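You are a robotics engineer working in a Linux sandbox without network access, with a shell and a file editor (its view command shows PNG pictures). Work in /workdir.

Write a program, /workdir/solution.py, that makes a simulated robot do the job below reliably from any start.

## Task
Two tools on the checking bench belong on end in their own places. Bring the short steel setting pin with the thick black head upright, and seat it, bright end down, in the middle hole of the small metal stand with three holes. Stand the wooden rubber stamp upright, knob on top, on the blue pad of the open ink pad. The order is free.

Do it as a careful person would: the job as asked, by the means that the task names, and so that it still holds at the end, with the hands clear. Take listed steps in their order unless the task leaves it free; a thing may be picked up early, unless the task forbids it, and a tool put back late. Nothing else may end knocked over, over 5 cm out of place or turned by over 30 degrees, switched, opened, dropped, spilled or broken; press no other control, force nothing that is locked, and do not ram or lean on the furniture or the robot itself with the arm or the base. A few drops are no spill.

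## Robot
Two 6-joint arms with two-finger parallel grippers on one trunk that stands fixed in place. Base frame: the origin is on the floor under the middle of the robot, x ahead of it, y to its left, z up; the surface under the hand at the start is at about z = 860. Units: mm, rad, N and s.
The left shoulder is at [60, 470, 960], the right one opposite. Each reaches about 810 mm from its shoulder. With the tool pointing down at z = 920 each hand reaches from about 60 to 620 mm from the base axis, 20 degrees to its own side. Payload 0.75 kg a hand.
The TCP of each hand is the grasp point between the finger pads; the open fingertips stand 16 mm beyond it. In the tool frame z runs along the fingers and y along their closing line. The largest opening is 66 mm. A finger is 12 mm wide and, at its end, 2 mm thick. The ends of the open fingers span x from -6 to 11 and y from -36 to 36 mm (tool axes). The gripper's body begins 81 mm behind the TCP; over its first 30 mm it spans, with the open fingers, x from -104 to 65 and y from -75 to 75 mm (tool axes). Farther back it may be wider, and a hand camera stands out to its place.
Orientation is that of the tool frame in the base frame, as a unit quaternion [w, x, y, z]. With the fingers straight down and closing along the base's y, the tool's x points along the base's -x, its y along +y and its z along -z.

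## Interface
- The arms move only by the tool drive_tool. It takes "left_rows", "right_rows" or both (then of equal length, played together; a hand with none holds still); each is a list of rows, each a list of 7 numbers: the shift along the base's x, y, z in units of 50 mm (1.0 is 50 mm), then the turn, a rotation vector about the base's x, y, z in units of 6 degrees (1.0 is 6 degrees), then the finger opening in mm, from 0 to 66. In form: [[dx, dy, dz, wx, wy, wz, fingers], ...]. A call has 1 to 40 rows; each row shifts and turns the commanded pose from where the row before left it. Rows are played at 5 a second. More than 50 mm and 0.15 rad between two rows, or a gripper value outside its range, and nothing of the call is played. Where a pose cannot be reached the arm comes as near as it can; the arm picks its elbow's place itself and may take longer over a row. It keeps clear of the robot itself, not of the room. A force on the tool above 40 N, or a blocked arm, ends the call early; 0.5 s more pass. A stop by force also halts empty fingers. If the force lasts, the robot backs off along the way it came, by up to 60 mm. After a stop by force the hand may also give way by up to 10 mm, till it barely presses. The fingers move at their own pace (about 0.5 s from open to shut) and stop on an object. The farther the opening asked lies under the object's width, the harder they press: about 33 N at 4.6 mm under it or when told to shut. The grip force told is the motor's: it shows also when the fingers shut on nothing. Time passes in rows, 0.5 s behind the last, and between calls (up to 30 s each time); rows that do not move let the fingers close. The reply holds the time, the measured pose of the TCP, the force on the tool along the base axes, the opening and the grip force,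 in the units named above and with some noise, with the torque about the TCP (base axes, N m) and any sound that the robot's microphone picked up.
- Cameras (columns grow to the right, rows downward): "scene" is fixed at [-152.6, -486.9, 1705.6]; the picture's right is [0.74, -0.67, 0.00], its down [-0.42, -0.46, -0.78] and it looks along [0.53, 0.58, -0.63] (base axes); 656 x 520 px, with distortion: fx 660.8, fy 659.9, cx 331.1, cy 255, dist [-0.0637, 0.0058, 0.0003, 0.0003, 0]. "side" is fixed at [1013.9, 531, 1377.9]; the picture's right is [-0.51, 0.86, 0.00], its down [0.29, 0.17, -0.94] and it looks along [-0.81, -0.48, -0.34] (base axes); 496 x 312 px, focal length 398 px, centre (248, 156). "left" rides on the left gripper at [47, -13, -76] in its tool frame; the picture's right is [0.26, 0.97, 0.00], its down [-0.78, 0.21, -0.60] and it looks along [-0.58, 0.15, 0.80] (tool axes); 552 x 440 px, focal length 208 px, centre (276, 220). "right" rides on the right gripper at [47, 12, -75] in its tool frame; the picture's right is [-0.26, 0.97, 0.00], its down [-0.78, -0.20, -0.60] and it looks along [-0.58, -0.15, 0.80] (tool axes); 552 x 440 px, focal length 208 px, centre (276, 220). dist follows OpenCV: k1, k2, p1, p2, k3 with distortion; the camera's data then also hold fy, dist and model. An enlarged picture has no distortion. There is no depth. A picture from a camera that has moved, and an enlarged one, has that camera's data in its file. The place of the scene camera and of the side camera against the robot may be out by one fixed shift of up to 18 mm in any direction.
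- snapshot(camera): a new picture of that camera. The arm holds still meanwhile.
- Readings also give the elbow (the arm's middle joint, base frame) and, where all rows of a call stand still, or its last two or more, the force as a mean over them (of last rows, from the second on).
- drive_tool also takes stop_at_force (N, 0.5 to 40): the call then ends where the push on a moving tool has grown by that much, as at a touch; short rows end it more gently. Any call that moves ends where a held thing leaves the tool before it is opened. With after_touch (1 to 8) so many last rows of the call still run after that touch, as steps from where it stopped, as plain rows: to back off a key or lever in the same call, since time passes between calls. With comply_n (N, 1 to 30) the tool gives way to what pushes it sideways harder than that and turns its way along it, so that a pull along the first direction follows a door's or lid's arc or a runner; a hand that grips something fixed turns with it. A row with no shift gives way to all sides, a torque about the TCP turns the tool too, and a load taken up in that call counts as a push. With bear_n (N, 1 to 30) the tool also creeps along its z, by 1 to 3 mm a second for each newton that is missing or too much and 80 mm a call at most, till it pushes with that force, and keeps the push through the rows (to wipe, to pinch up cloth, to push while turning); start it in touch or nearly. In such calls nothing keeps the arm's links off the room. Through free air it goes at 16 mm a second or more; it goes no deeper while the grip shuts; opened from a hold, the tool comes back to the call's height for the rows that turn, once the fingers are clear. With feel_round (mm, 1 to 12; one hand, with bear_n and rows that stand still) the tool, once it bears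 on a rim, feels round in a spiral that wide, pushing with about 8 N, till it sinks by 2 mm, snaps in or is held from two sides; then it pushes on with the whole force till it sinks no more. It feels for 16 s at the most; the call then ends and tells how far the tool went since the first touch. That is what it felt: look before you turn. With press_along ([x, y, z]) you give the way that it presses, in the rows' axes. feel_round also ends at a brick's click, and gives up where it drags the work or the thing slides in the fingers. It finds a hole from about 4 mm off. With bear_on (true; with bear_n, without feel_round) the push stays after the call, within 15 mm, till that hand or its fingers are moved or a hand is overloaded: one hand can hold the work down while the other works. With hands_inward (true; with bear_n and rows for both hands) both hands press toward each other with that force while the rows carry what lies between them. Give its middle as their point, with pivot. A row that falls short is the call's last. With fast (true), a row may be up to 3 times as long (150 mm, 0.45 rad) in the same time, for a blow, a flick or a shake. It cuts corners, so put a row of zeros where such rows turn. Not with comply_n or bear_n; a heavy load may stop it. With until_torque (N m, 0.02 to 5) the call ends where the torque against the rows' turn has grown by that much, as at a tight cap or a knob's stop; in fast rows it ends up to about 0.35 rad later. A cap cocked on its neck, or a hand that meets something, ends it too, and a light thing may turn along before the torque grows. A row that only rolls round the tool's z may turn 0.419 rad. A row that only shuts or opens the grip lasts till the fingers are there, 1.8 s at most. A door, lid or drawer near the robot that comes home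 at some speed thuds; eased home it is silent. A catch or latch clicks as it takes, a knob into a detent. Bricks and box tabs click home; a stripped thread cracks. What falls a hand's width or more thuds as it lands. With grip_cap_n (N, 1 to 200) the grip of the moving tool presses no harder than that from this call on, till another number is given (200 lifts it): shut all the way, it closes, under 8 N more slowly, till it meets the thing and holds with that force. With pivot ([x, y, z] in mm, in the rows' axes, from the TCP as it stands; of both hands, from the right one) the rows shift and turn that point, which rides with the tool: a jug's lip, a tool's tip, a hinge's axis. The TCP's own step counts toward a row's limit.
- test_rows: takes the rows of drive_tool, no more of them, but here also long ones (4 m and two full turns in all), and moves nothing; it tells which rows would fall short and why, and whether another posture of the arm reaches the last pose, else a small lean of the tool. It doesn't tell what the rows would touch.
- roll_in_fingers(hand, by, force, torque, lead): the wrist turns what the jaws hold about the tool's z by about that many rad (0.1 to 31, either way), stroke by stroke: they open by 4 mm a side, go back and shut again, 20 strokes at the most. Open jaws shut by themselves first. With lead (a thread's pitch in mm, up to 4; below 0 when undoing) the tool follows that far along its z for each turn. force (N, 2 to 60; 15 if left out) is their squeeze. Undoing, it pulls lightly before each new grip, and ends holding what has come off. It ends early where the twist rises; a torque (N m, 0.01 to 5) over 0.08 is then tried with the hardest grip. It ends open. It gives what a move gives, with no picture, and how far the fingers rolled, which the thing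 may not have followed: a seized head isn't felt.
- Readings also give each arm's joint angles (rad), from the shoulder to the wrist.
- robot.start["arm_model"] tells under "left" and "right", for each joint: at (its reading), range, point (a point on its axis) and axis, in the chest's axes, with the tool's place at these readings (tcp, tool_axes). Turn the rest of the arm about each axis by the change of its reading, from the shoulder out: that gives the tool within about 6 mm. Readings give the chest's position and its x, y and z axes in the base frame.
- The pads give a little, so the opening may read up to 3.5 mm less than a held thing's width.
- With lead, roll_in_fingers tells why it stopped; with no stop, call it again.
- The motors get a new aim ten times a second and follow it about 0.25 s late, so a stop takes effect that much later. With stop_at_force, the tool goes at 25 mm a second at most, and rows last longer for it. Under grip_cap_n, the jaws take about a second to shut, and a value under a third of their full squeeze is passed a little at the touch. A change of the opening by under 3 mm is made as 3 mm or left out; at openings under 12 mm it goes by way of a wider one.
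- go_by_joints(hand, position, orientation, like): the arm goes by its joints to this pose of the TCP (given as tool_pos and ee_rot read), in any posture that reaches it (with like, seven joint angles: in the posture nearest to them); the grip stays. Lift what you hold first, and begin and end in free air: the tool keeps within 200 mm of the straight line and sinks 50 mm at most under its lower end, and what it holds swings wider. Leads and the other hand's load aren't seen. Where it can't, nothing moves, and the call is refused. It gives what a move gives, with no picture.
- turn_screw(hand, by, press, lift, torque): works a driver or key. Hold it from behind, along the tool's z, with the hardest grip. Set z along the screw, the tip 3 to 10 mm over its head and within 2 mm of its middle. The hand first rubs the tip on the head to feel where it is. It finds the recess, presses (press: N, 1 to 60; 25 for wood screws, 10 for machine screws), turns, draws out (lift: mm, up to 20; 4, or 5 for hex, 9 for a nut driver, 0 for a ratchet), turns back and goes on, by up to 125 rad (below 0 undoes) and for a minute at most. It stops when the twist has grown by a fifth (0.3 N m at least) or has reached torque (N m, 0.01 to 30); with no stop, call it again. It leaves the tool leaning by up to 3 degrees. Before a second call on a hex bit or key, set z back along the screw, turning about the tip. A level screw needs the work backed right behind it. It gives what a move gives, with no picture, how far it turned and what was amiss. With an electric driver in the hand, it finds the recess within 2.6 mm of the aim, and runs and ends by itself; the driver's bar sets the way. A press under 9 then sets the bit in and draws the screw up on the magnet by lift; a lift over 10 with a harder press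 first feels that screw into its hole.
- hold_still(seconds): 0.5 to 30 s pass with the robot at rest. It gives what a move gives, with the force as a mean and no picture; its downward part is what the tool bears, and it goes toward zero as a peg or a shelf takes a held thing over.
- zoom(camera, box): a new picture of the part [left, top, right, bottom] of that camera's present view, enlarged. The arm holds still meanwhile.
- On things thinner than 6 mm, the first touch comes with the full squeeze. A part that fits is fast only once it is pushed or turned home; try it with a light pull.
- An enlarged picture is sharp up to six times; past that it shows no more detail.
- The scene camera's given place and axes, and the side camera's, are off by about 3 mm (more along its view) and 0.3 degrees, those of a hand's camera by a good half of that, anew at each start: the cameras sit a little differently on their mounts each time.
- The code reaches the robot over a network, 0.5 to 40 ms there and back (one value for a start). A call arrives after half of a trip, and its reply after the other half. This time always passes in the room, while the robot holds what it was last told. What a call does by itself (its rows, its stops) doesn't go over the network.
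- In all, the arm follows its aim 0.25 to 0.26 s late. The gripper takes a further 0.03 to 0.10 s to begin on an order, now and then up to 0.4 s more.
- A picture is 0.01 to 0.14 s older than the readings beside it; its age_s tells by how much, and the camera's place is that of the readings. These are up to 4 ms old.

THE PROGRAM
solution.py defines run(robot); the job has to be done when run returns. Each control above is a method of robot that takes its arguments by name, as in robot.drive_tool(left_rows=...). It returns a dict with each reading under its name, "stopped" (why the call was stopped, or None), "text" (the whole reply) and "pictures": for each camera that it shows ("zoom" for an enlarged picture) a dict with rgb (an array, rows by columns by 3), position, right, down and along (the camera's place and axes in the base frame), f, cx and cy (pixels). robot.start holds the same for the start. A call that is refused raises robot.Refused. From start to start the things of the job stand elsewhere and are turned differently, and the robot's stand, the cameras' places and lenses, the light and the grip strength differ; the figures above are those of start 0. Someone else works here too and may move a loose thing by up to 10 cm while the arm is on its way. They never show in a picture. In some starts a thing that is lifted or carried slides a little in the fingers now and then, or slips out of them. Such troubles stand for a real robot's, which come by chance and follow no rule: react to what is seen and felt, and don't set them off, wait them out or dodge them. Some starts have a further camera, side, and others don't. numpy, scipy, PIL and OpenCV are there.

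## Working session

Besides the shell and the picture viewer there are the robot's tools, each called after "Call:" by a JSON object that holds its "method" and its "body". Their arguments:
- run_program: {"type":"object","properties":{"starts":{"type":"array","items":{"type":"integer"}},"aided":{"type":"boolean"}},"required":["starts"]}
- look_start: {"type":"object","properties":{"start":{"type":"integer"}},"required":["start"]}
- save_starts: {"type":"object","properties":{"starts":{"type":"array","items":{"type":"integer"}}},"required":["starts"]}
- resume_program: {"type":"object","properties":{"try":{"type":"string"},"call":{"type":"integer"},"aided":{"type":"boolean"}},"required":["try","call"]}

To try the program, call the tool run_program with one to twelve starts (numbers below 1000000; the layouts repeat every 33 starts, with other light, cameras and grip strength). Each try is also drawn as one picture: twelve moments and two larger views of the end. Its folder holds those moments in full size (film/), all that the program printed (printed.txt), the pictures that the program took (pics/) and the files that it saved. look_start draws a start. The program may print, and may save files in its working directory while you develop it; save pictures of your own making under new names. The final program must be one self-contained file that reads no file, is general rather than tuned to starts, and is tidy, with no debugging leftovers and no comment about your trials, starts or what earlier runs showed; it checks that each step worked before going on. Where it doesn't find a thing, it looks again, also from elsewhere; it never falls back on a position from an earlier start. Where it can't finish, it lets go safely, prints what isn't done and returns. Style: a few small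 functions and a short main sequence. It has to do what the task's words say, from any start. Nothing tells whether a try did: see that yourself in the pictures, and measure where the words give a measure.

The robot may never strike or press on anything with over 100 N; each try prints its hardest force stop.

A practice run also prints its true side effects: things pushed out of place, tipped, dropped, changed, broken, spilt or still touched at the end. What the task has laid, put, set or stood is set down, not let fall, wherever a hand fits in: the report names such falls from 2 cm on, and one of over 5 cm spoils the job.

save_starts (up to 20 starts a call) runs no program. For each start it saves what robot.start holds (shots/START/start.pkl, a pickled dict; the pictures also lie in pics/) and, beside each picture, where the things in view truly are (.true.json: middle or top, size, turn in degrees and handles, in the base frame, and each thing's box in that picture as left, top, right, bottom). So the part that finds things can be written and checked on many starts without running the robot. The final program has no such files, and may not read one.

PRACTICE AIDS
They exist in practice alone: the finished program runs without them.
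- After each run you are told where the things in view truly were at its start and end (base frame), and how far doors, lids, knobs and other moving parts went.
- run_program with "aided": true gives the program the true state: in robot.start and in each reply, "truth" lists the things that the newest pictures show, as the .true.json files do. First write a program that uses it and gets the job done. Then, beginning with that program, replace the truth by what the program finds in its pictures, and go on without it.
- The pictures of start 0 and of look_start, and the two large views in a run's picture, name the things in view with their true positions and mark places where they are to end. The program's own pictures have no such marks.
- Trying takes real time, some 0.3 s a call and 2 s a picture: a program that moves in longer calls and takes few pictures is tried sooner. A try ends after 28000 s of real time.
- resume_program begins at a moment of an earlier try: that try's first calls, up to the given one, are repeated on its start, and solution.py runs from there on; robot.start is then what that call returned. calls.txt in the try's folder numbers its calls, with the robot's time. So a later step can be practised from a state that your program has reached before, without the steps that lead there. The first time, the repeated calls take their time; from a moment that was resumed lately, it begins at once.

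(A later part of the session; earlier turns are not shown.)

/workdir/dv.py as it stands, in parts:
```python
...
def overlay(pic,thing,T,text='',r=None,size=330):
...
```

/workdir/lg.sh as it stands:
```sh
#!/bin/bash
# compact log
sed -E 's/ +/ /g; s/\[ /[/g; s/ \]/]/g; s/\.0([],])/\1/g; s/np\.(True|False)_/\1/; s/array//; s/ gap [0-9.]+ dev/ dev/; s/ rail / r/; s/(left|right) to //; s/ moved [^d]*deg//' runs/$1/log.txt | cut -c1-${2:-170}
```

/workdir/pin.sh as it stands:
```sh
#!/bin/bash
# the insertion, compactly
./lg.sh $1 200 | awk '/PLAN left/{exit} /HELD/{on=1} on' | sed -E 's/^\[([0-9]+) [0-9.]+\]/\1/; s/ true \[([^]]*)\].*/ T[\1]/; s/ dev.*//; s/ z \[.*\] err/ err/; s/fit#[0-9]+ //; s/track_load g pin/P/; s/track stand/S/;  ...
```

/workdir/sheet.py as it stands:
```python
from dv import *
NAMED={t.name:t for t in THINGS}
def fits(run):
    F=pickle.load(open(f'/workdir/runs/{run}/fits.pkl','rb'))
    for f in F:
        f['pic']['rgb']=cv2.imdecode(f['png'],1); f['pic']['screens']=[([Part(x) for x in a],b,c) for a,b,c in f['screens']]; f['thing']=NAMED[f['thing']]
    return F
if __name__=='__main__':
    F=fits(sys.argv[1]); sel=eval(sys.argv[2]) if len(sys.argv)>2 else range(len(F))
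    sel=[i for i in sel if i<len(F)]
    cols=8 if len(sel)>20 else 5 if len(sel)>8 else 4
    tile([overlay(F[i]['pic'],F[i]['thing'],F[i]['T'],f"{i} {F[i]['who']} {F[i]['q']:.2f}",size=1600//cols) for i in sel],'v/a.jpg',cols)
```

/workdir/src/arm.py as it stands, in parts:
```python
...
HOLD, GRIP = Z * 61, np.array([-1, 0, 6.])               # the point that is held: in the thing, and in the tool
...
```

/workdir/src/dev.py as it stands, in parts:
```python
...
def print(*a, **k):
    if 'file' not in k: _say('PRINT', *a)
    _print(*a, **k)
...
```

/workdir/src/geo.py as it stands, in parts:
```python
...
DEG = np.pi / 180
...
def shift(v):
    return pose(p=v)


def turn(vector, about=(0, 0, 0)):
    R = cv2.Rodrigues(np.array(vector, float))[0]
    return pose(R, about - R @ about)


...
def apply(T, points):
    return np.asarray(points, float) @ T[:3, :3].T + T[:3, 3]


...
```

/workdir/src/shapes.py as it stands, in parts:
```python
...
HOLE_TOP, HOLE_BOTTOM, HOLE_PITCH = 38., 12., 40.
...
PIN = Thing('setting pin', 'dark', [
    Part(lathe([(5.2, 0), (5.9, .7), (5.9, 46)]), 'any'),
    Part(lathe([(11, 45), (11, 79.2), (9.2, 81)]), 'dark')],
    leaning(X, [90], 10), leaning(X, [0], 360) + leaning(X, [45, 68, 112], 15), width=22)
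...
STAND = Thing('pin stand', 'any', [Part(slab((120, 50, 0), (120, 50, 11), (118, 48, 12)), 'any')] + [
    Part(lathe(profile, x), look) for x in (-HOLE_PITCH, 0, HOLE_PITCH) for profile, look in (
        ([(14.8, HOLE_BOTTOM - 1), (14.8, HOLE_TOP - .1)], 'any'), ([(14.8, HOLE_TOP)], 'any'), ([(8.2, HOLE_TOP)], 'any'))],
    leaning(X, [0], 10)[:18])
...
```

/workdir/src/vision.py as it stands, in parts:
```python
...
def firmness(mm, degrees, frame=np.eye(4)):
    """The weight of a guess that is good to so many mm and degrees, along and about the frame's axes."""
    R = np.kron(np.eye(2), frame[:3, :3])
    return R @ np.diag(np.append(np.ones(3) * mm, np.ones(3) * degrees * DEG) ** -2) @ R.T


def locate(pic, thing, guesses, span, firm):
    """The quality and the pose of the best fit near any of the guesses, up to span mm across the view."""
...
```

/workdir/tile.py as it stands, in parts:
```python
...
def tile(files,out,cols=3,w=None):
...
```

View /workdir/v/a.jpg

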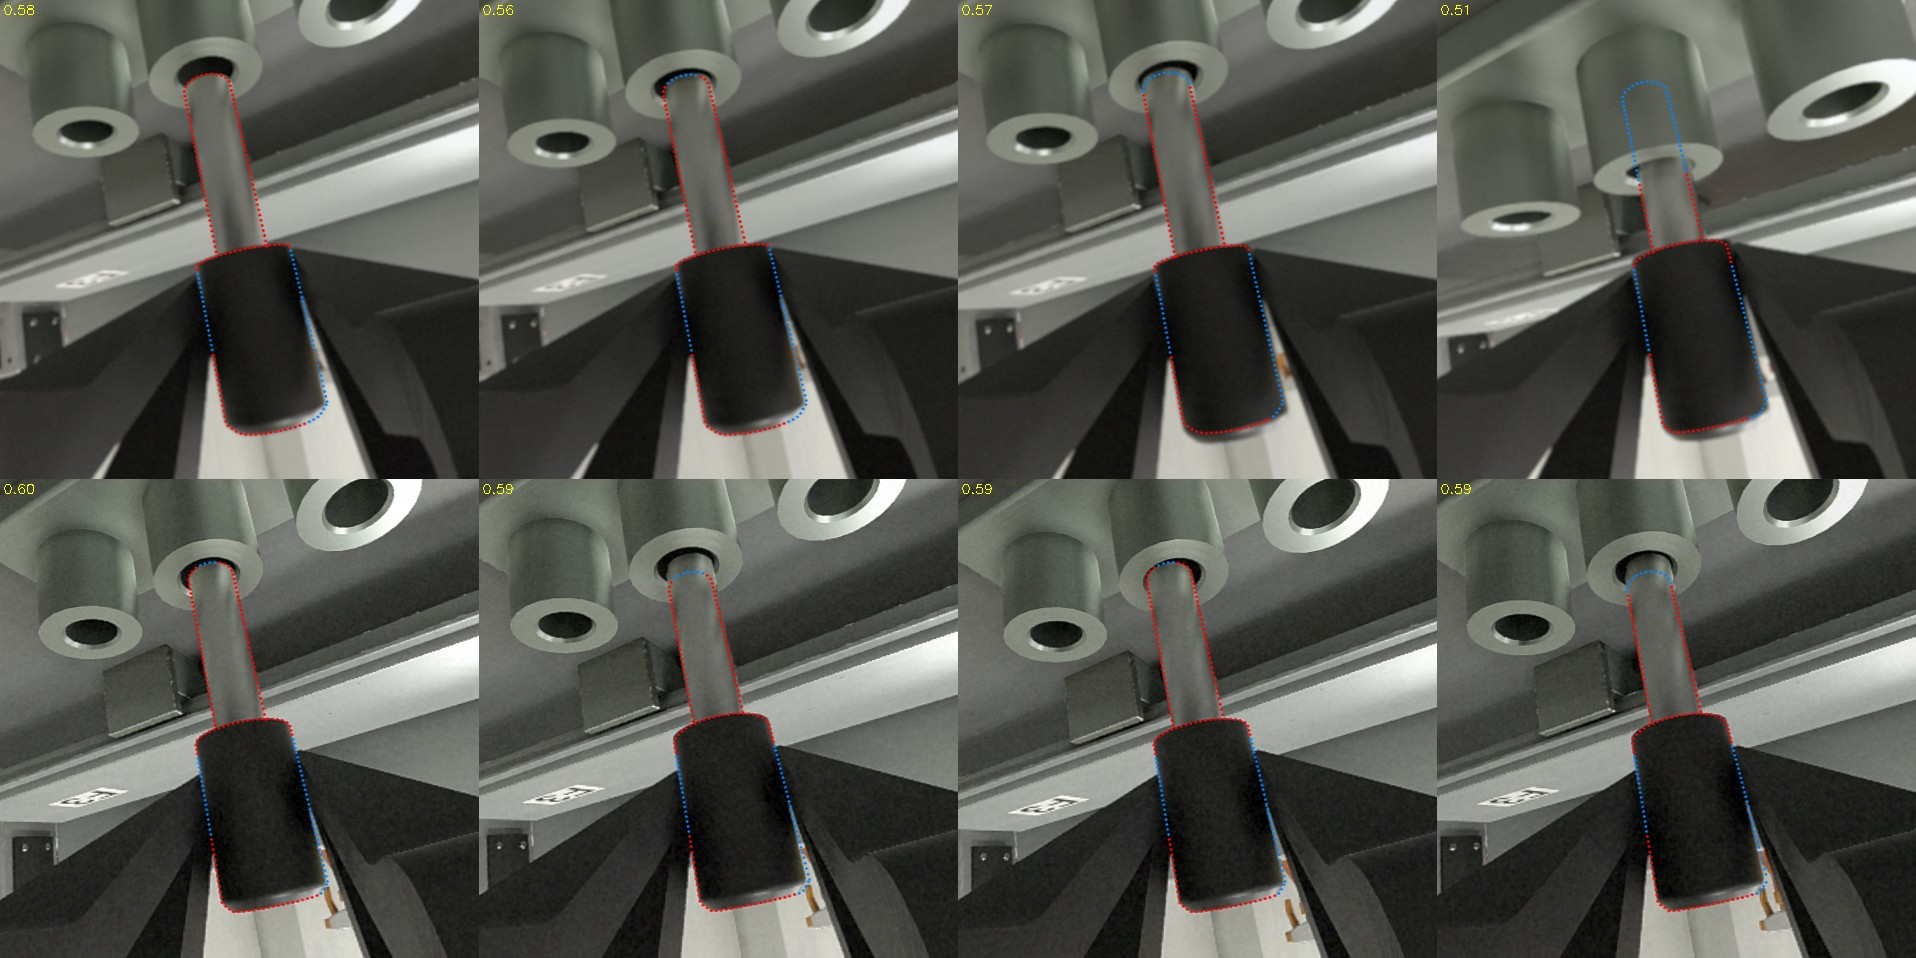

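```bash
cd /workdir; cat > t36.py <<'E'
import os; os.environ['PARTS']='geo shapes vision arm'
from sheet import *
import glob
def variant(F, i, prev, lower, keep):
    f=F[i]; pic=dict(f['pic'])
    pic['screens']=[(p, (T@shift(-Z*lower) if len(p)==len(STAND.parts) else T), b) for p,T,b in pic['screens']]
    tool=pic['screens'][0][1]
    held=inv(tool)@f['guesses'][0] if prev is None else prev
    swings=[Y*a for a in (0,-10,10,-20,20,-32,32,-45,45)]
    q,T=locate(pic,PIN,[tool@turn(s*DEG,GRIP)@held for s in swings],15,firmness((6,3,6),10,tool))
    if keep and prev is not None:
        q0,T0=locate(pic,PIN,[tool@held],4,firmness(keep[0],keep[1],tool))
        if q0>q-keep[2]: q,T=q0,T0
    return q,T,inv(tool)@T
V=eval(sys.argv[2])
res={k:[] for k in range(len(V))}
for d in sorted(glob.glob('runs/'+sys.argv[1])):
    F=fits(d.split('/')[1])
    idx=[i for i,f in enumerate(F[:-1]) if f['who']=='track_load' and f['thing'] is PIN]
    for k,(lower,keep) in enumerate(V):
        prev=None; last=-9; out=[]
        for i in idx:
            if i-last>2: prev=None
            last=i
            q,T,prev=variant(F,i,prev,lower,keep)
            g=F[i+1]
            if g['thing'] is STAND and g['call']==F[i]['call'] and g['q']>.38:
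                tp,ts=F[i]['truth']['setting pin'],F[i]['truth']['pin stand']
                off=T[:3,3]-apply(g['T'],Z*HOLE_TOP); h=tp['centre'][2]-40.5-898
                # direction-free comparison in the stand's own frame
                loc=inv(g['T'])@T; est=loc[:2,3]
                yaw=np.arctan2(g['T'][1,0],g['T'][0,0]); est=turn(Z*yaw)[:2,:2]@est
                e=est-(np.array(tp['centre'][:2])-ts['centre'][:2])
                if tp['tilt']<=2 and -7<h<8: res[k].append((*e,loc[2,3]-HOLE_TOP-h,q)); out.append(f'{norm(e):.1f}')
        print(d[-8:],k,' '.join(out),flush=True)
for k in res:
    r=np.array(res[k]); n=norm(r[:,:2],axis=1); print(V[k],len(r),'mean',r.mean(0),'std',r.std(0),'p50/90/max',np.percentile(n,[50,90,100]),'minq',r[:,3].min())
E
export OMP_NUM_THREADS=1; (python3 t36.py '023_*' '[(0,None),(5,None),(5,(1,1,.03))]' > v/a.txt & python3 t36.py '022_*' '[(0,None),(5,None),(5,(1,1,.03))]' > v/b.txt; wait); cat v/a.txt v/b.txt
```

```text
_start81 0 0.5 2.7 1.6
_start81 1 0.5 1.2 2.6
_start81 2 0.5 0.1 2.0
_start82 0 1.2 0.8 1.1 3.5
_start82 1 1.2 0.8 0.5 1.4
_start82 2 1.2 0.8 0.6 0.6
_start83 0 0.5 0.9 0.9 3.7 6.0
_start83 1 0.5 0.9 0.7 0.6 8.6
_start83 2 0.4 0.9 0.5 0.7 5.7
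_start84 0 1.0 0.4 0.4 2.2 1.6
_start84 1 1.0 0.4 0.4 0.7 2.8
_start84 2 1.0 0.4 0.5 0.5 3.0
_start85 0 0.3 0.4 0.6 0.7 0.6 1.6 1.8
_start85 1 0.3 0.4 0.6 0.4 0.4 0.5 1.4
_start85 2 0.2 0.4 0.7 0.4 0.4 0.4 0.3
_start86 0 0.6 0.8 1.3 0.6 3.2 0.8
_start86 1 0.6 0.8 1.2 2.4 0.5 1.0
_start86 2 0.5 0.8 0.5 0.4 0.3 0.9
_start88 0 0.4 0.5 0.5 0.2 0.7 1.4 1.4 0.8 1.2
_start88 1 0.4 0.5 0.5 0.2 0.8 0.8 0.1 0.6 2.4
_start88 2 0.4 0.5 0.5 0.1 0.7 0.8 0.1 0.5 2.3
_start89 0 0.6 0.3 1.4 0.4 0.6 0.7 0.1 0.7 1.9
_start89 1 0.6 0.3 0.5 0.4 0.7 2.9 1.3 0.6 2.9
_start89 2 0.6 0.3 0.4 0.4 0.5 0.8 0.2 0.6 2.9
_start91 0 0.6 0.0 0.8 0.7 1.8 6.6 1.4 0.7 0.7 0.3 1.2 7.3 0.6 0.6 1.2 0.9 6.0 0.6 0.5 0.5 0.2 0.7 0.6 1.0
_start91 1 0.6 0.0 0.8 0.7 0.4 5.6 1.4 0.7 0.7 0.3 0.3 2.6 0.6 0.6 1.2 0.9 1.8 0.5 0.5 0.5 0.2 0.7 0.3 5.4
_start91 2 0.7 0.1 0.8 0.7 0.4 0.5 1.4 0.7 0.6 0.3 0.3 1.4 0.6 0.6 1.3 1.2 1.6 0.5 0.5 0.5 0.2 0.7 0.4 1.0
_start92 0 0.8 0.6 0.6 6.8 1.2 7.3
_start92 1 0.8 0.6 0.6 0.3 2.0 1.4
_start92 2 0.8 0.6 0.6 0.4 0.8 1.0
_start93 0 0.5 0.3 0.7 0.5 1.3 0.9
_start93 1 0.5 0.3 0.7 1.0 3.4 3.3
_start93 2 0.3 0.3 0.8 0.6 3.4 2.8
_start94 0 1.1 0.3 4.4 1.5 3.4 3.5
_start94 1 1.1 0.3 0.8 1.5 3.7 1.9
_start94 2 1.1 0.3 0.8 0.2 4.0 2.1
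(0, None) 90 mean [ 0.62 -0.41  0.12  0.61] std [1.85 0.85 0.43 0.03] p50/90/max [0.79 3.47 7.34] minq 0.5497766247131486
(5, None) 90 mean [ 0.32 -0.27  0.12  0.61] std [1.54 0.69 0.4  0.03] p50/90/max [0.67 2.66 8.55] minq 0.5536025407713607
(5, (1, 1, 0.03)) 90 mean [ 0.33 -0.27  0.13  0.61] std [0.99 0.56 0.38 0.03] p50/90/max [0.57 1.63 5.65] minq 0.5504946307969383
_start63 0 0.8 0.5 0.4 1.9
_start63 1 0.8 0.5 0.2 0.1
_start63 2 0.8 0.5 0.2 0.1
_start66 0 0.5 0.8 0.3 1.8
_start66 1 0.5 0.8 2.6 0.5
_start66 2 0.5 0.8 0.4 0.4
_start68 0 0.6 0.4 0.5 0.3 0.2
_start68 1 0.6 0.4 0.5 0.9 2.8
_start68 2 0.6 0.5 0.5 1.0 2.8
_start69 0 0.5 0.2 0.6 0.6 0.7 0.8 2.1 0.2 0.5
_start69 1 0.5 0.2 0.6 0.6 0.7 0.6 0.6 1.3 0.5
_start69 2 0.5 0.1 0.5 0.6 0.7 0.6 0.2 1.1 1.0
_start72 0 0.2 0.4 0.7 0.2 1.7 3.2 1.9
_start72 1 0.2 0.4 0.7 0.2 1.5 2.8 0.5
_start72 2 0.2 0.4 0.7 0.2 0.2 2.0 1.6
_start74 0 0.3 0.7 0.6 0.4 0.6 1.9 1.0 1.2 1.1 0.8
_start74 1 0.3 0.7 0.5 0.2 0.7 1.9 1.0 1.2 0.6 2.2
_start74 2 0.2 0.7 0.6 0.2 0.7 1.8 1.0 1.1 0.7 0.4
_start76 0 0.6 0.4 1.1 2.3 1.8
_start76 1 0.6 0.4 1.1 1.1 2.3
_start76 2 0.6 0.4 0.9 0.5 1.5
_start77 0 1.0 0.8 0.4 0.2 0.5 0.3 0.2 0.9
_start77 1 1.0 0.8 0.4 2.6 0.5 0.3 0.4 1.2
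_start77 2 0.9 0.7 0.4 0.3 0.5 0.3 0.5 0.7
_start79 0 0.7 0.7 2.0 0.1
_start79 1 0.7 0.7 1.0 2.8
_start79 2 0.7 0.8 0.8 0.4
_start80 0 0.6 0.6 1.1
_start80 1 0.6 0.6 4.4
_start80 2 0.6 0.7 4.4
(0, None) 59 mean [ 0.12 -0.14  0.18  0.63] std [0.93 0.43 0.3  0.02] p50/90/max [0.61 1.86 3.24] minq 0.5749072937003289
(5, None) 59 mean [ 0.18 -0.14  0.16  0.63] std [1.17 0.44 0.36 0.02] p50/90/max [0.64 2.36 4.41] minq 0.5852768910919736
(5, (1, 1, 0.03)) 59 mean [ 0.14 -0.13  0.18  0.63] std [0.89 0.42 0.3  0.02] p50/90/max [0.58 1.2  4.42] minq 0.5808951928465255
```

```bash
cd /workdir; ./pin.sh 023_start91 200 | head -90
```

```text
28 H [-1.2 -0.6 6.6] [-83. 1. -56.]
29 swing [422.4 -221.8 981.4] err [-0.5 -1.5 2.9] r516.0
30 P q=0.63 [434. -224.7 956.1] tilt 2 T[427, -215, 958] | H [0.4 -0.7 13.4] [-80. 1. -60.] | S q=0.64 [435.5 -226.3 876.2] tilt 3 T[430, -220, 879] | SIGHT [3.5 1.3 46.3]
31 move [427.5 -229.3 974.9] err [-1.2 -0.7 1.1] 0.2deg F [8.1 12.5 -2.6]
32 P q=0.64 [436.7 -230.3 947.2] tilt 3 T[430, -220, 950] | H [0.3 -0.8 13.5] [-80. 1. -61.] | S q=0.63 [435. -226.3 876.3] tilt 3 T[430, -220, 879] | SIGHT [-0.5 -0.4 37.6]
33 move [426.8 -229.4 970.7] err [0.9 0.1 -1.9] 0.4deg F [0. 1.8 3.9]
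34 P q=0.65 [437.9 -229.6 939.5] tilt 4 T[431, -219, 942] | H [0.3 -0.9 13.7] [-80. 0. -60.] | S q=0.66 [435.4 -226.8 876.7] tilt 3 T[430, -220, 879] | SIGHT [0.5 -0.6 29.4]
35 move [426.6 -229.6 965.3] err [-1. 1.3 0.4] 0.3deg F [1. 0.5 5.2]
36 P q=0.67 [435.8 -228.2 936.8] tilt 3 T[429, -218, 939] | H [0.3 -0.8 13.6] [-80. 1. -60.] | S q=0.67 [435.5 -227.2 876.6] tilt 3 T[430, -220, 879] | SIGHT [2. 1.2 26.7]
37 move [427. -231. 964.6] err [0.4 0. 1.9] 0.5deg F [8.3 12.1 -3.7]
38 P q=0.65 [438. -230.4 937.6] tilt 4 T[431, -221, 940] | H [0.3 -0.8 13.6] [-80. 0. -60.] | S q=0.68 [435.9 -226.7 876.7] tilt 3 T[430, -220, 879] | SIGHT [-0.2 -0.7 27.5]
39 move [426.9 -229.5 963.3] err [0.7 0.4 1.5] 0.7deg F [-3.1 -6.5 4.9]
40 P q=0.64 [438.7 -229.2 936.2] tilt 3 T[431, -219, 938] | H [0.3 -0.8 13.6] [-80. 0. -60.] | S q=0.68 [436.4 -226.9 877.] tilt 3 T[430, -220, 879] | SIGHT [1. -1.6 25.8]
41 move [426.5 -230.2 964.1] err [-0.3 1.2 -0.1] 0.3deg F [-2.8 -2.3 -6.2]
42 P q=0.64 [436.4 -229.2 935.1] tilt 4 T[430, -219, 938] | H [0.3 -0.9 13.8] [-81. -0. -58.] | S q=0.67 [436.1 -226.9 876.7] tilt 3 T[430, -220, 879] | SIGHT [0.9 1.9 25.]
43 move [427.4 -230. 962.9] err [-1. -1. -4.2] 0.9deg F [1.2 3.6 4.3]
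44 P q=0.61 [439.9 -232.3 930.2] tilt 5 T[430, -221, 932] | H [-0.1 -1. 14.1] [-74. 2. -67.] | S q=0.68 [436.9 -227.9 877.4] tilt 3 T[430, -220, 879] | SIGHT [-2.6 -6.5 19.7]
45 move [427.7 -231.5 978.9] err [1.2 0.6 3.5] 0.6deg F [0. 1.3 -9.2]
46 P q=0.65 [437.5 -230.2 953.4] tilt 6 T[431, -221, 957] | H [0.3 -0.8 13.5] [-80. 1. -61.] | S q=0.64 [435.4 -226.3 876.] tilt 3 T[431, -221, 879] | SIGHT [0.9 2.6 44.1]
47 move [427.9 -229.6 973.7] err [0.7 -0.8 -2.9] 0.5deg F [1.8 1.3 4.2]
48 P q=0.64 [438.4 -230.6 941.8] tilt 4 T[432, -221, 944] | H [0.3 -0.8 13.6] [-80. 1. -60.] | S q=0.66 [436.6 -227.7 876.6] tilt 3 T[431, -221, 879] | SIGHT [0.2 0.4 31.8]
49 move [427.8 -230.6 967.5] err [-0.5 -1.3 -1.] 0.3deg F [2.5 1.7 4.]
50 P q=0.66 [437.8 -232.3 937.5] tilt 3 T[431, -222, 940] | H [0.3 -0.8 13.6] [-80. 0. -60.] | S q=0.68 [437.2 -228.1 876.9] tilt 3 T[431, -221, 879] | SIGHT [-1.2 0.6 27.3]
51 move [428.4 -230.5 965.5] err [-0.9 -0.1 0.5] 0.2deg F [0.7 -0.4 4.]
52 P q=0.65 [438.1 -230.8 936.9] tilt 3 T[431, -220, 939] | H [0.3 -0.8 13.6] [-80. 0. -60.] | S q=0.68 [437. -228.1 876.7] tilt 3 T[431, -221, 879] | SIGHT [0.3 -0.1 26.8]
53 move [427.8 -231.2 964.8] err [1.2 0.1 -0.1] 0.2deg F [-1.4 0.7 2.5]
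54 P q=0.65 [439.6 -231.1 936.] tilt 3 T[432, -221, 938] | H [0.3 -0.9 13.6] [-80. 0. -60.] | S q=0.68 [437.3 -228.1 877.] tilt 3 T[431, -221, 879] | SIGHT [0.3 -1.3 25.6]
55 move [427.5 -231. 964.] err [-0.4 0.7 -0.9] 0.4deg F [2.5 -0.2 3.5]
56 P q=0.63 [437.3 -230.3 934.4] tilt 5 T[430, -220, 937] | H [0.3 -0.9 13.9] [-82. -0. -58.] | S q=0.68 [437.2 -228.3 877.] tilt 3 T[431, -221, 879] | SIGHT [1.2 2.2 23.9]
57 move [427.5 -230.8 959.8] err [-0.6 0.2 0.9] 0.4deg F [1.8 -0.4 4.]
58 P q=0.61 [440.8 -231.2 932.4] tilt 6 T[431, -220, 934] | H [-0.1 -0.9 14.1] [-74. 2. -67.] | S q=0.68 [437.6 -228.3 877.3] tilt 3 T[431, -221, 879] | SIGHT [-0.5 -7.1 22.]
59 move [428.2 -231. 959.3] err [1. -1. 4.6] 0.7deg F [1.1 0.7 -9.8]
60 P q=0.61 [437.2 -231.1 934.2] tilt 8 T[431, -222, 937] | H [0.4 -0.9 13.9] [-82. -0. -57.] | S q=0.66 [435.4 -227.4 876.3] tilt 3 T[430, -221, 879] | SIGHT [0.3 3.6 24.8]
61 move [428.1 -230.2 962.3] err [-1.2 0.7 -4.4] 0.6deg F [0.6 1. 2.9]
62 P q=0.62 [440.4 -230.9 929.2] tilt 5 T[430, -220, 931] | H [-0.1 -0.9 14.1] [-74. 2. -67.] | S q=0.68 [436.9 -228.6 877.] tilt 3 T[430, -221, 879] | SIGHT [-0.7 -7.1 19.1]
63 move [427.6 -232.2 978.4] err [1. 0.1 4.5] 1.0deg F [-0.1 3. -8.3]
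64 P q=0.64 [437.4 -231. 953.5] tilt 7 T[431, -222, 957] | H [0.3 -0.8 13.6] [-80. 0. -60.] | S q=0.64 [436.1 -224.8 876.] tilt 3 T[432, -219, 879] | SIGHT [-1.2 3. 44.4]
65 move [428.5 -228.3 973.8] err [-0.4 -0.7 -3.8] 1.0deg F [1. -0.1 4.1]
66 P q=0.65 [437.8 -229.3 940.7] tilt 4 T[431, -219, 943] | H [0.3 -0.8 13.5] [-80. 0. -60.] | S q=0.67 [436.9 -226.2 876.4] tilt 3 T[432, -219, 879] | SIGHT [-0.1 1.6 30.9]
67 move [428.3 -229.2 966.4] err [-0.9 0.4 0.7] 0.3deg F [2. 0.1 4.2]
68 P q=0.64 [437.8 -229.2 938.4] tilt 3 T[431, -219, 941] | H [0.3 -0.8 13.6] [-80. 0. -60.] | S q=0.68 [437.4 -226.7 876.8] tilt 3 T[432, -219, 879] | SIGHT [0.6 0.9 28.1]
69 move [428.4 -229.6 964.] err [1.4 -0.2 0.7] 0.5deg F [-0.1 2.2 6.1]
70 P q=0.64 [440.4 -229.9 936.1] tilt 3 T[433, -220, 938] | H [0.3 -0.8 13.6] [-80. 0. -60.] | S q=0.69 [437.7 -226.5 876.9] tilt 3 T[432, -219, 879] | SIGHT [-0. -1.9 25.9]
71 move [427.6 -229.4 964.1] err [-1.6 0. 0.7] 0.3deg F [9.9 10.1 -5.4]
72 P q=0.66 [436.3 -229.4 936.] tilt 4 T[429, -219, 939] | H [0.3 -0.9 13.9] [-81. -0. -58.] | S q=0.67 [437.6 -226.8 876.7] tilt 3 T[432, -219, 879] | SIGHT [0.6 3.4 25.9]
73 move [429.6 -229.9 963.8] err [-0.9 0.1 -2.6] 0.5deg F [-0.7 0.4 4.5]
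74 P q=0.63 [441.8 -230.3 932.7] tilt 4 T[432, -220, 935] | H [0. -0.8 13.8] [-75. 2. -66.] | S q=0.68 [438.5 -226.9 877.2] tilt 3 T[432, -219, 879] | SIGHT [-1. -6.1 22.3]
75 move [429.3 -229.7 959.3] err [2.6 0.3 5.7] 1.0deg F [-1.3 -0.2 -8.5]
76 P q=0.61 [441.7 -229. 935.7] tilt 4 T[434, -219, 939] | H [0.2 -0.8 13.4] [-76. 1. -64.] | S q=0.67 [439.1 -226.6 876.2] tilt 3 T[434, -220, 879] | SIGHT [1.3 -1.3 26.1]
77 move [430.3 -230.1 964.] err [-0.6 -0.5 0.9] 0.4deg F [11. 9.7 -2.2]
78 P q=0.65 [438.7 -230.3 935.8] tilt 6 T[432, -221, 938] | H [0.3 -0.8 13.6] [-80. 0. -60.] | S q=0.66 [438.9 -227. 876.5] tilt 3 T[434, -220, 879] | SIGHT [0.1 3.6 25.9]
79 move [432. -229.8 963.8] err [2. 0.2 0.4] 0.8deg F [1. 0.1 9.5]
80 P q=0.63 [443. -229.8 935.8] tilt 7 T[435, -220, 938] | H [0.2 -0.7 13.4] [-85. 1. -53.] | S q=0.68 [439.8 -226.9 877.1] tilt 3 T[434, -220, 879] | SIGHT [-0.5 1.5 25.5]
81 move [430.8 -229.5 962.8] err [-1.7 -0.5 -7.2] 1.0deg F [2.6 -0.5 4.2]
82 EASE
83 move [430.3 -230.4 976.5] err [2.9 0.4 4.1] 0.8deg F [1. -0.3 -10.3]
84 P q=0.61 [444.6 -229.6 953.4] tilt 3 T[437, -220, 955] | H [0.1 -0.7 13.4] [-85. 1. -53.] | S q=0.58 [437.6 -226.4 877.2] tilt 3 T[431, -221, 879] | SIGHT [1.5 -5.7 42.9]
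85 move [428.3 -230.3 973.] err [-1.5 -0.1 -2.8] 0.6deg F [1.3 1.3 5.7]
86 P q=0.64 [437.7 -230.4 942.5] tilt 3 T[430, -220, 944] | H [0.1 -0.8 13.5] [-85. 1. -52.] | S q=0.66 [437.6 -227.9 877.4] tilt 3 T[431, -221, 879] | SIGHT [0.8 1.6 31.6]
87 move [427.6 -231.3 966.8] err [-1.5 0.9 -0.1] 0.5deg F [0.1 1.5 4.2]
88 P q=0.65 [437.8 -230.2 939.2] tilt 4 T[429, -220, 941] | H [0.1 -0.8 13.5] [-85. 1. -52.] | S q=0.67 [438.5 -228. 877.6] tilt 3 T[431, -221, 879] | SIGHT [1.3 1.8 28.1]
89 move [428.1 -231.3 963.5] err [0.5 -2. 1.1] 0.4deg F [-4.3 -4. 3.5]
90 P q=0.64 [440. -233.8 937.] tilt 3 T[432, -223, 938] | H [0.2 -0.8 13.5] [-85. 1. -52.] | S q=0.68 [438.6 -228.3 877.7] tilt 3 T[431, -221, 879] | SIGHT [-2.3 -0.8 26.]
91 move [427.9 -230.4 963.8] err [1. 0.7 0.6] 0.3deg F [-5.6 -10.5 0.3]
92 P q=0.63 [440.6 -229.4 937.3] tilt 3 T[433, -219, 938] | H [0.1 -0.8 13.4] [-85. 1. -52.] | S q=0.67 [438.2 -227.9 877.8] tilt 3 T[431, -221, 879] | SIGHT [2. -1.7 26.]
93 move [426.9 -232.2 963.8] err [-1. -1.3 0.8] 0.4deg F [8.6 10.9 -4.9]
94 P q=0.65 [437.4 -233.4 937.3] tilt 3 T[429, -223, 939] | H [0.1 -0.7 13.4] [-85. 1. -52.] | S q=0.68 [438.4 -228.4 877.7] tilt 3 T[431, -221, 879] | SIGHT [-1.6 1.4 26.3]
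95 move [428.7 -231.2 964.1] err [1.4 -0.2 -2.5] 0.4deg F [-9.2 -8. -0.9]
96 P q=0.62 [441.5 -231. 934.1] tilt 4 T[433, -221, 935] | H [0.1 -0.8 13.5] [-85. 1. -53.] | S q=0.69 [439.1 -227.8 877.8] tilt 3 T[432, -221, 879] | SIGHT [0.3 -1.6 22.9]
97 move [428.6 -230.8 958.5] err [-1. -0.2 0.2] 0.3deg F [1.7 1.3 4.1]
98 P q=0.61 [439. -231. 931.5] tilt 3 T[431, -220, 932] | H [0.1 -0.8 13.5] [-85. 1. -53.] | S q=0.68 [439.5 -228.4 878.] tilt 3 T[432, -221, 879] | SIGHT [-0. 0.8 20.1]
99 move [428.6 -230.6 945.2] err [1.3 0.6 -0.2] 0.2deg F [-0.8 1.4 5.2]
100 move [429.9 -230. 942.] err [-0.6 -0.8 0.] 0.3deg F [1.2 0.9 4.1]
101 move [429.9 -230. 939.] err [-0.2 -0.6 0.7] 0.1deg F [-2.3 -2.5 4.4]
102 move [429.9 -230. 936.7] err [0.8 0.7 2.5] 0.6deg F [-1.9 -1.9 8.2]
103 move! [429.9 -230. 936.2] err [0.6 0.3 3.] 0.5deg F [1. -3.9 8.1]
104 EASE | TOUCH True
105 P q=0.56 [447. -230.1 911.4] tilt 5 T[433, -218, 913] | H [-1.3 -1.6 17.4] [-81. 1. -58.] | S q=0.69 [440.9 -228. 878.6] tilt 3 T[433, -219, 879] | SIGHT [0.2 -8.7 -0.6]
106 grip right 66 -> 65.9
107 move [382.9 -227.1 978.9] err [0.7 1.2 2.4] 0.7deg F [7.9 9.1 -4.5]
108 swing [358.6 -228. 1017.3] err [-0.1 1.7 4.1] r516.0
109 S q=0.66 [435.6 -228. 871.8] tilt 2 T[433, -219, 879] | track g pin q=0.50 [437.7 -228.1 905.4] tilt 2 T[433, -217, 912] | CONFIRMED right setting pin True
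110 swing [300. -470. 1150.] err [1.5 1.3 3.] r516.0
111 swing [469.7 89.8 1032.8] err [-2.6 1.6 -15.] r516.0
113 examine stamp q=0.59 [491.2 73.4 894.2] tilt 46 T[492, 70, 897] | RAIL 510.0 | CONFIRMED left rubber stamp False | COST inf | COST 2.2
```

```bash
cd /workdir; sed -i 's/-7<h<8/-4<h<2/' t36.py; export OMP_NUM_THREADS=1; V='[(0,None),(2,None),(0,(.3,.3,.03)),(2,(.3,.3,.03)),(2,(.1,.1,.04))]'; (python3 t36.py '023_*' "$V" > v/a.txt & python3 t36.py '022_*' "$V" > v/b.txt; wait); tail -n5 v/a.txt v/b.txt; grep -E "start(91|92|83|94)" v/a.txt
```

```text
==> v/a.txt <==
(0, None) 54 mean [ 0.62 -0.36  0.11  0.61] std [1.76 0.9  0.44 0.03] p50/90/max [0.77 3.45 7.34] minq 0.5591640486989037
(2, None) 54 mean [-0.11 -0.07  0.06  0.62] std [1.15 0.46 0.39 0.03] p50/90/max [0.66 1.36 6.21] minq 0.5654638573260632
(0, (0.3, 0.3, 0.03)) 54 mean [ 0.04 -0.11  0.09  0.61] std [0.53 0.41 0.38 0.04] p50/90/max [0.55 0.89 1.68] minq 0.5453002021686194
(2, (0.3, 0.3, 0.03)) 54 mean [ 0.06 -0.1   0.09  0.62] std [0.51 0.41 0.38 0.03] p50/90/max [0.56 0.88 1.64] minq 0.5573321888113053
(2, (0.1, 0.1, 0.04)) 54 mean [ 0.06 -0.05  0.1   0.61] std [0.56 0.4  0.37 0.03] p50/90/max [0.55 1.07 1.66] minq 0.5555196066721971

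==> v/b.txt <==
(0, None) 35 mean [ 0.06 -0.13  0.19  0.63] std [0.97 0.38 0.34 0.02] p50/90/max [0.64 1.91 2.34] minq 0.5825562463155077
(2, None) 35 mean [-0.23 -0.09  0.17  0.64] std [0.9  0.39 0.33 0.02] p50/90/max [0.7  1.39 2.6 ] minq 0.5828942870440523
(0, (0.3, 0.3, 0.03)) 35 mean [-0.12 -0.08  0.19  0.63] std [0.56 0.36 0.34 0.02] p50/90/max [0.57 0.95 1.98] minq 0.5828344536523795
(2, (0.3, 0.3, 0.03)) 35 mean [-0.11 -0.08  0.19  0.64] std [0.55 0.36 0.34 0.02] p50/90/max [0.59 0.96 1.95] minq 0.5851011468994314
(2, (0.1, 0.1, 0.04)) 35 mean [-0.19  0.03  0.19  0.63] std [0.55 0.34 0.34 0.02] p50/90/max [0.48 0.99 2.04] minq 0.5844515553923366
_start83 0 0.9 0.9 3.7
_start83 1 0.9 0.7 0.6
_start83 2 0.9 0.2 0.5
_start83 3 0.9 0.2 0.5
_start83 4 1.1 0.3 0.4
_start91 0 0.0 0.8 0.7 1.8 0.7 0.7 0.3 1.2 1.2 0.9 6.0 0.5 0.2 0.7 0.6
_start91 1 0.0 0.8 0.7 0.4 0.7 0.7 0.3 0.3 1.2 0.9 6.2 0.5 0.2 0.7 0.6
_start91 2 0.1 0.8 0.7 0.4 0.5 0.7 0.4 0.5 1.3 1.2 1.5 0.4 0.2 0.8 0.5
_start91 3 0.1 0.8 0.7 0.4 0.6 0.7 0.3 0.4 1.3 1.2 1.4 0.5 0.2 0.8 0.5
_start91 4 0.2 0.8 0.6 0.5 0.8 0.7 0.2 0.3 1.2 1.0 1.3 0.4 0.3 1.0 0.7
_start92 0 0.6 6.8 1.2 7.3
_start92 1 0.6 0.3 2.0 1.4
_start92 2 0.7 0.8 1.3 0.9
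_start92 3 0.7 0.7 1.2 0.8
_start92 4 0.8 0.9 1.5 0.9
_start94 0 0.3 4.4 1.5
_start94 1 0.3 0.8 1.5
_start94 2 0.3 0.7 0.2
_start94 3 0.3 0.7 0.2
_start94 4 0.3 1.1 0.4
```

```bash
cd /workdir; ./pin.sh 023_start84 220 | head -14; cat ed.py
```

```text
33 H [0.7 3. 7.1] [-83. -0. -56.]
34 swing [423.2 -167.6 989.2] err [-2.8 -2.8 4.9] r508.0
35 P q=0.67 [427.9 -167.2 969.2] tilt 3 T[436, -176, 970] | H [0.8 3.1 7.1] [-83. -0. -56.] | S q=0.24 [454.7 -148.2 897.5] tilt 2 T[430, -170, 879] | PRINT the pin stand is no longer where it was
36 grip right 0 -> 21.2
37 move [420. -170.8 992.6] err [0. -0.1 -0.2] 0.2deg F [-2. -3.3 0.9]
38 swing [347.8 -166. 994.4] err [1.7 4.6 4.7] r508.0
40 examine stand q=0.60 [425.9 -161.4 881.5] tilt 2 T[430, -170, 879]
41 P q=0.60 [347.8 -158.1 974.3] tilt 15 T[354, -165, 973] | H [0.8 3.1 6.9] [-83. 0. -56.]
42 swing [418.4 -164.6 989.8] err [0.2 -2.3 -4.1] r508.0
43 P q=0.64 [425.4 -163.5 961.5] tilt 2 T[434, -172, 962] | H [0.7 3.1 7.1] [-83. 0. -56.] | S q=0.46 [422.8 -163.1 877.5] tilt 1 T[430, -170, 879] | SIGHT [-0.8 -4.3 50.4]
44 move [416.1 -165.5 974.2] err [0.5 1.2 0.9] 0.5deg F [0.3 1.3 5.3]
45 P q=0.62 [423.1 -161.4 950.4] tilt 1 T[432, -169, 951] | H [0.7 3. 7.2] [-83. -0. -56.] | S q=0.63 [421.6 -163. 877.9] tilt 0 T[430, -170, 879] | SIGHT [0.9 -2.2 39.]
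46 move [415.9 -165.6 969.] err [-0. -0.9 0.2] 0.6deg F [-1.3 -2.4 2.9]
def sub(f,a,b):
    f='/workdir/src/'+f+'.py'; s=open(f).read(); assert s.count(a)==1,(f,a,s.count(a)); open(f,'w').write(s.replace(a,b))
def between(f,a,b,new):
    f='/workdir/src/'+f+'.py'; s=open(f).read(); assert s.count(a)==1,(f,a,s.count(a)); i=s.index(a); j=s.index(b,i+1) if b else len(s); open(f,'w').write(s[:i]+new+s[j:])
```

```bash
cd /workdir; ./lg.sh 023_start84 200 | grep -n "stand" | head -8; cat > t35.py <<'E'
from sheet import *
A=fits('023_start84')
sel=[f for f in A if f['thing'] is STAND][:6]
ims=[]
for f in sel:
    ims.append(overlay(f['pic'],f['thing'],f['T'],f"{f['call']} {f['q']:.2f}",size=400))
ims.append(overlay(sel[2]['pic'],STAND,sel[2]['guesses'][0],'guess',size=400))
im=sel[2]['pic']['rgb'][...,::-1]; ims.append(cv2.resize(im,(401,401)))
tile(ims,'v/a.jpg',4)
E
export OMP_NUM_THREADS=1; python3 t35.py
```

```text
5:[5 0] fit#3 examine stand q=0.19 c=[205. -369.4 877.1] tilt 2 true [430, -170, 879] tilt 0 yaw -90.0
6:[6 0] fit#4 examine stand q=0.62 c=[434.2 -154.5 871.] tilt 1 true [430, -170, 879] tilt 0 yaw -90.0
15:[13 14.7] fit#7 examine stand q=0.56 c=[430.2 -166. 880.8] tilt 2 true [430, -170, 879] tilt 0 yaw -90.0
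40:[35 47.1] fit#17 track stand q=0.24 c=[454.7 -148.2 897.5] tilt 2 true [430, -170, 879] tilt 0 yaw -90.0
41:[35 47.1] PRINT the pin stand is no longer where it was
45:[40 52.4] fit#18 examine stand q=0.60 c=[425.9 -161.4 881.5] tilt 2 true [430, -170, 879] tilt 0 yaw -90.0
51:[43 55.4] fit#21 track stand q=0.46 c=[422.8 -163.1 877.5] tilt 1 true [430, -170, 879] tilt 0 yaw -90.0
56:[45 58.4] fit#23 track stand q=0.63 c=[421.6 -163. 877.9] tilt 0 true [430, -170, 879] tilt 0 yaw -90.0
```

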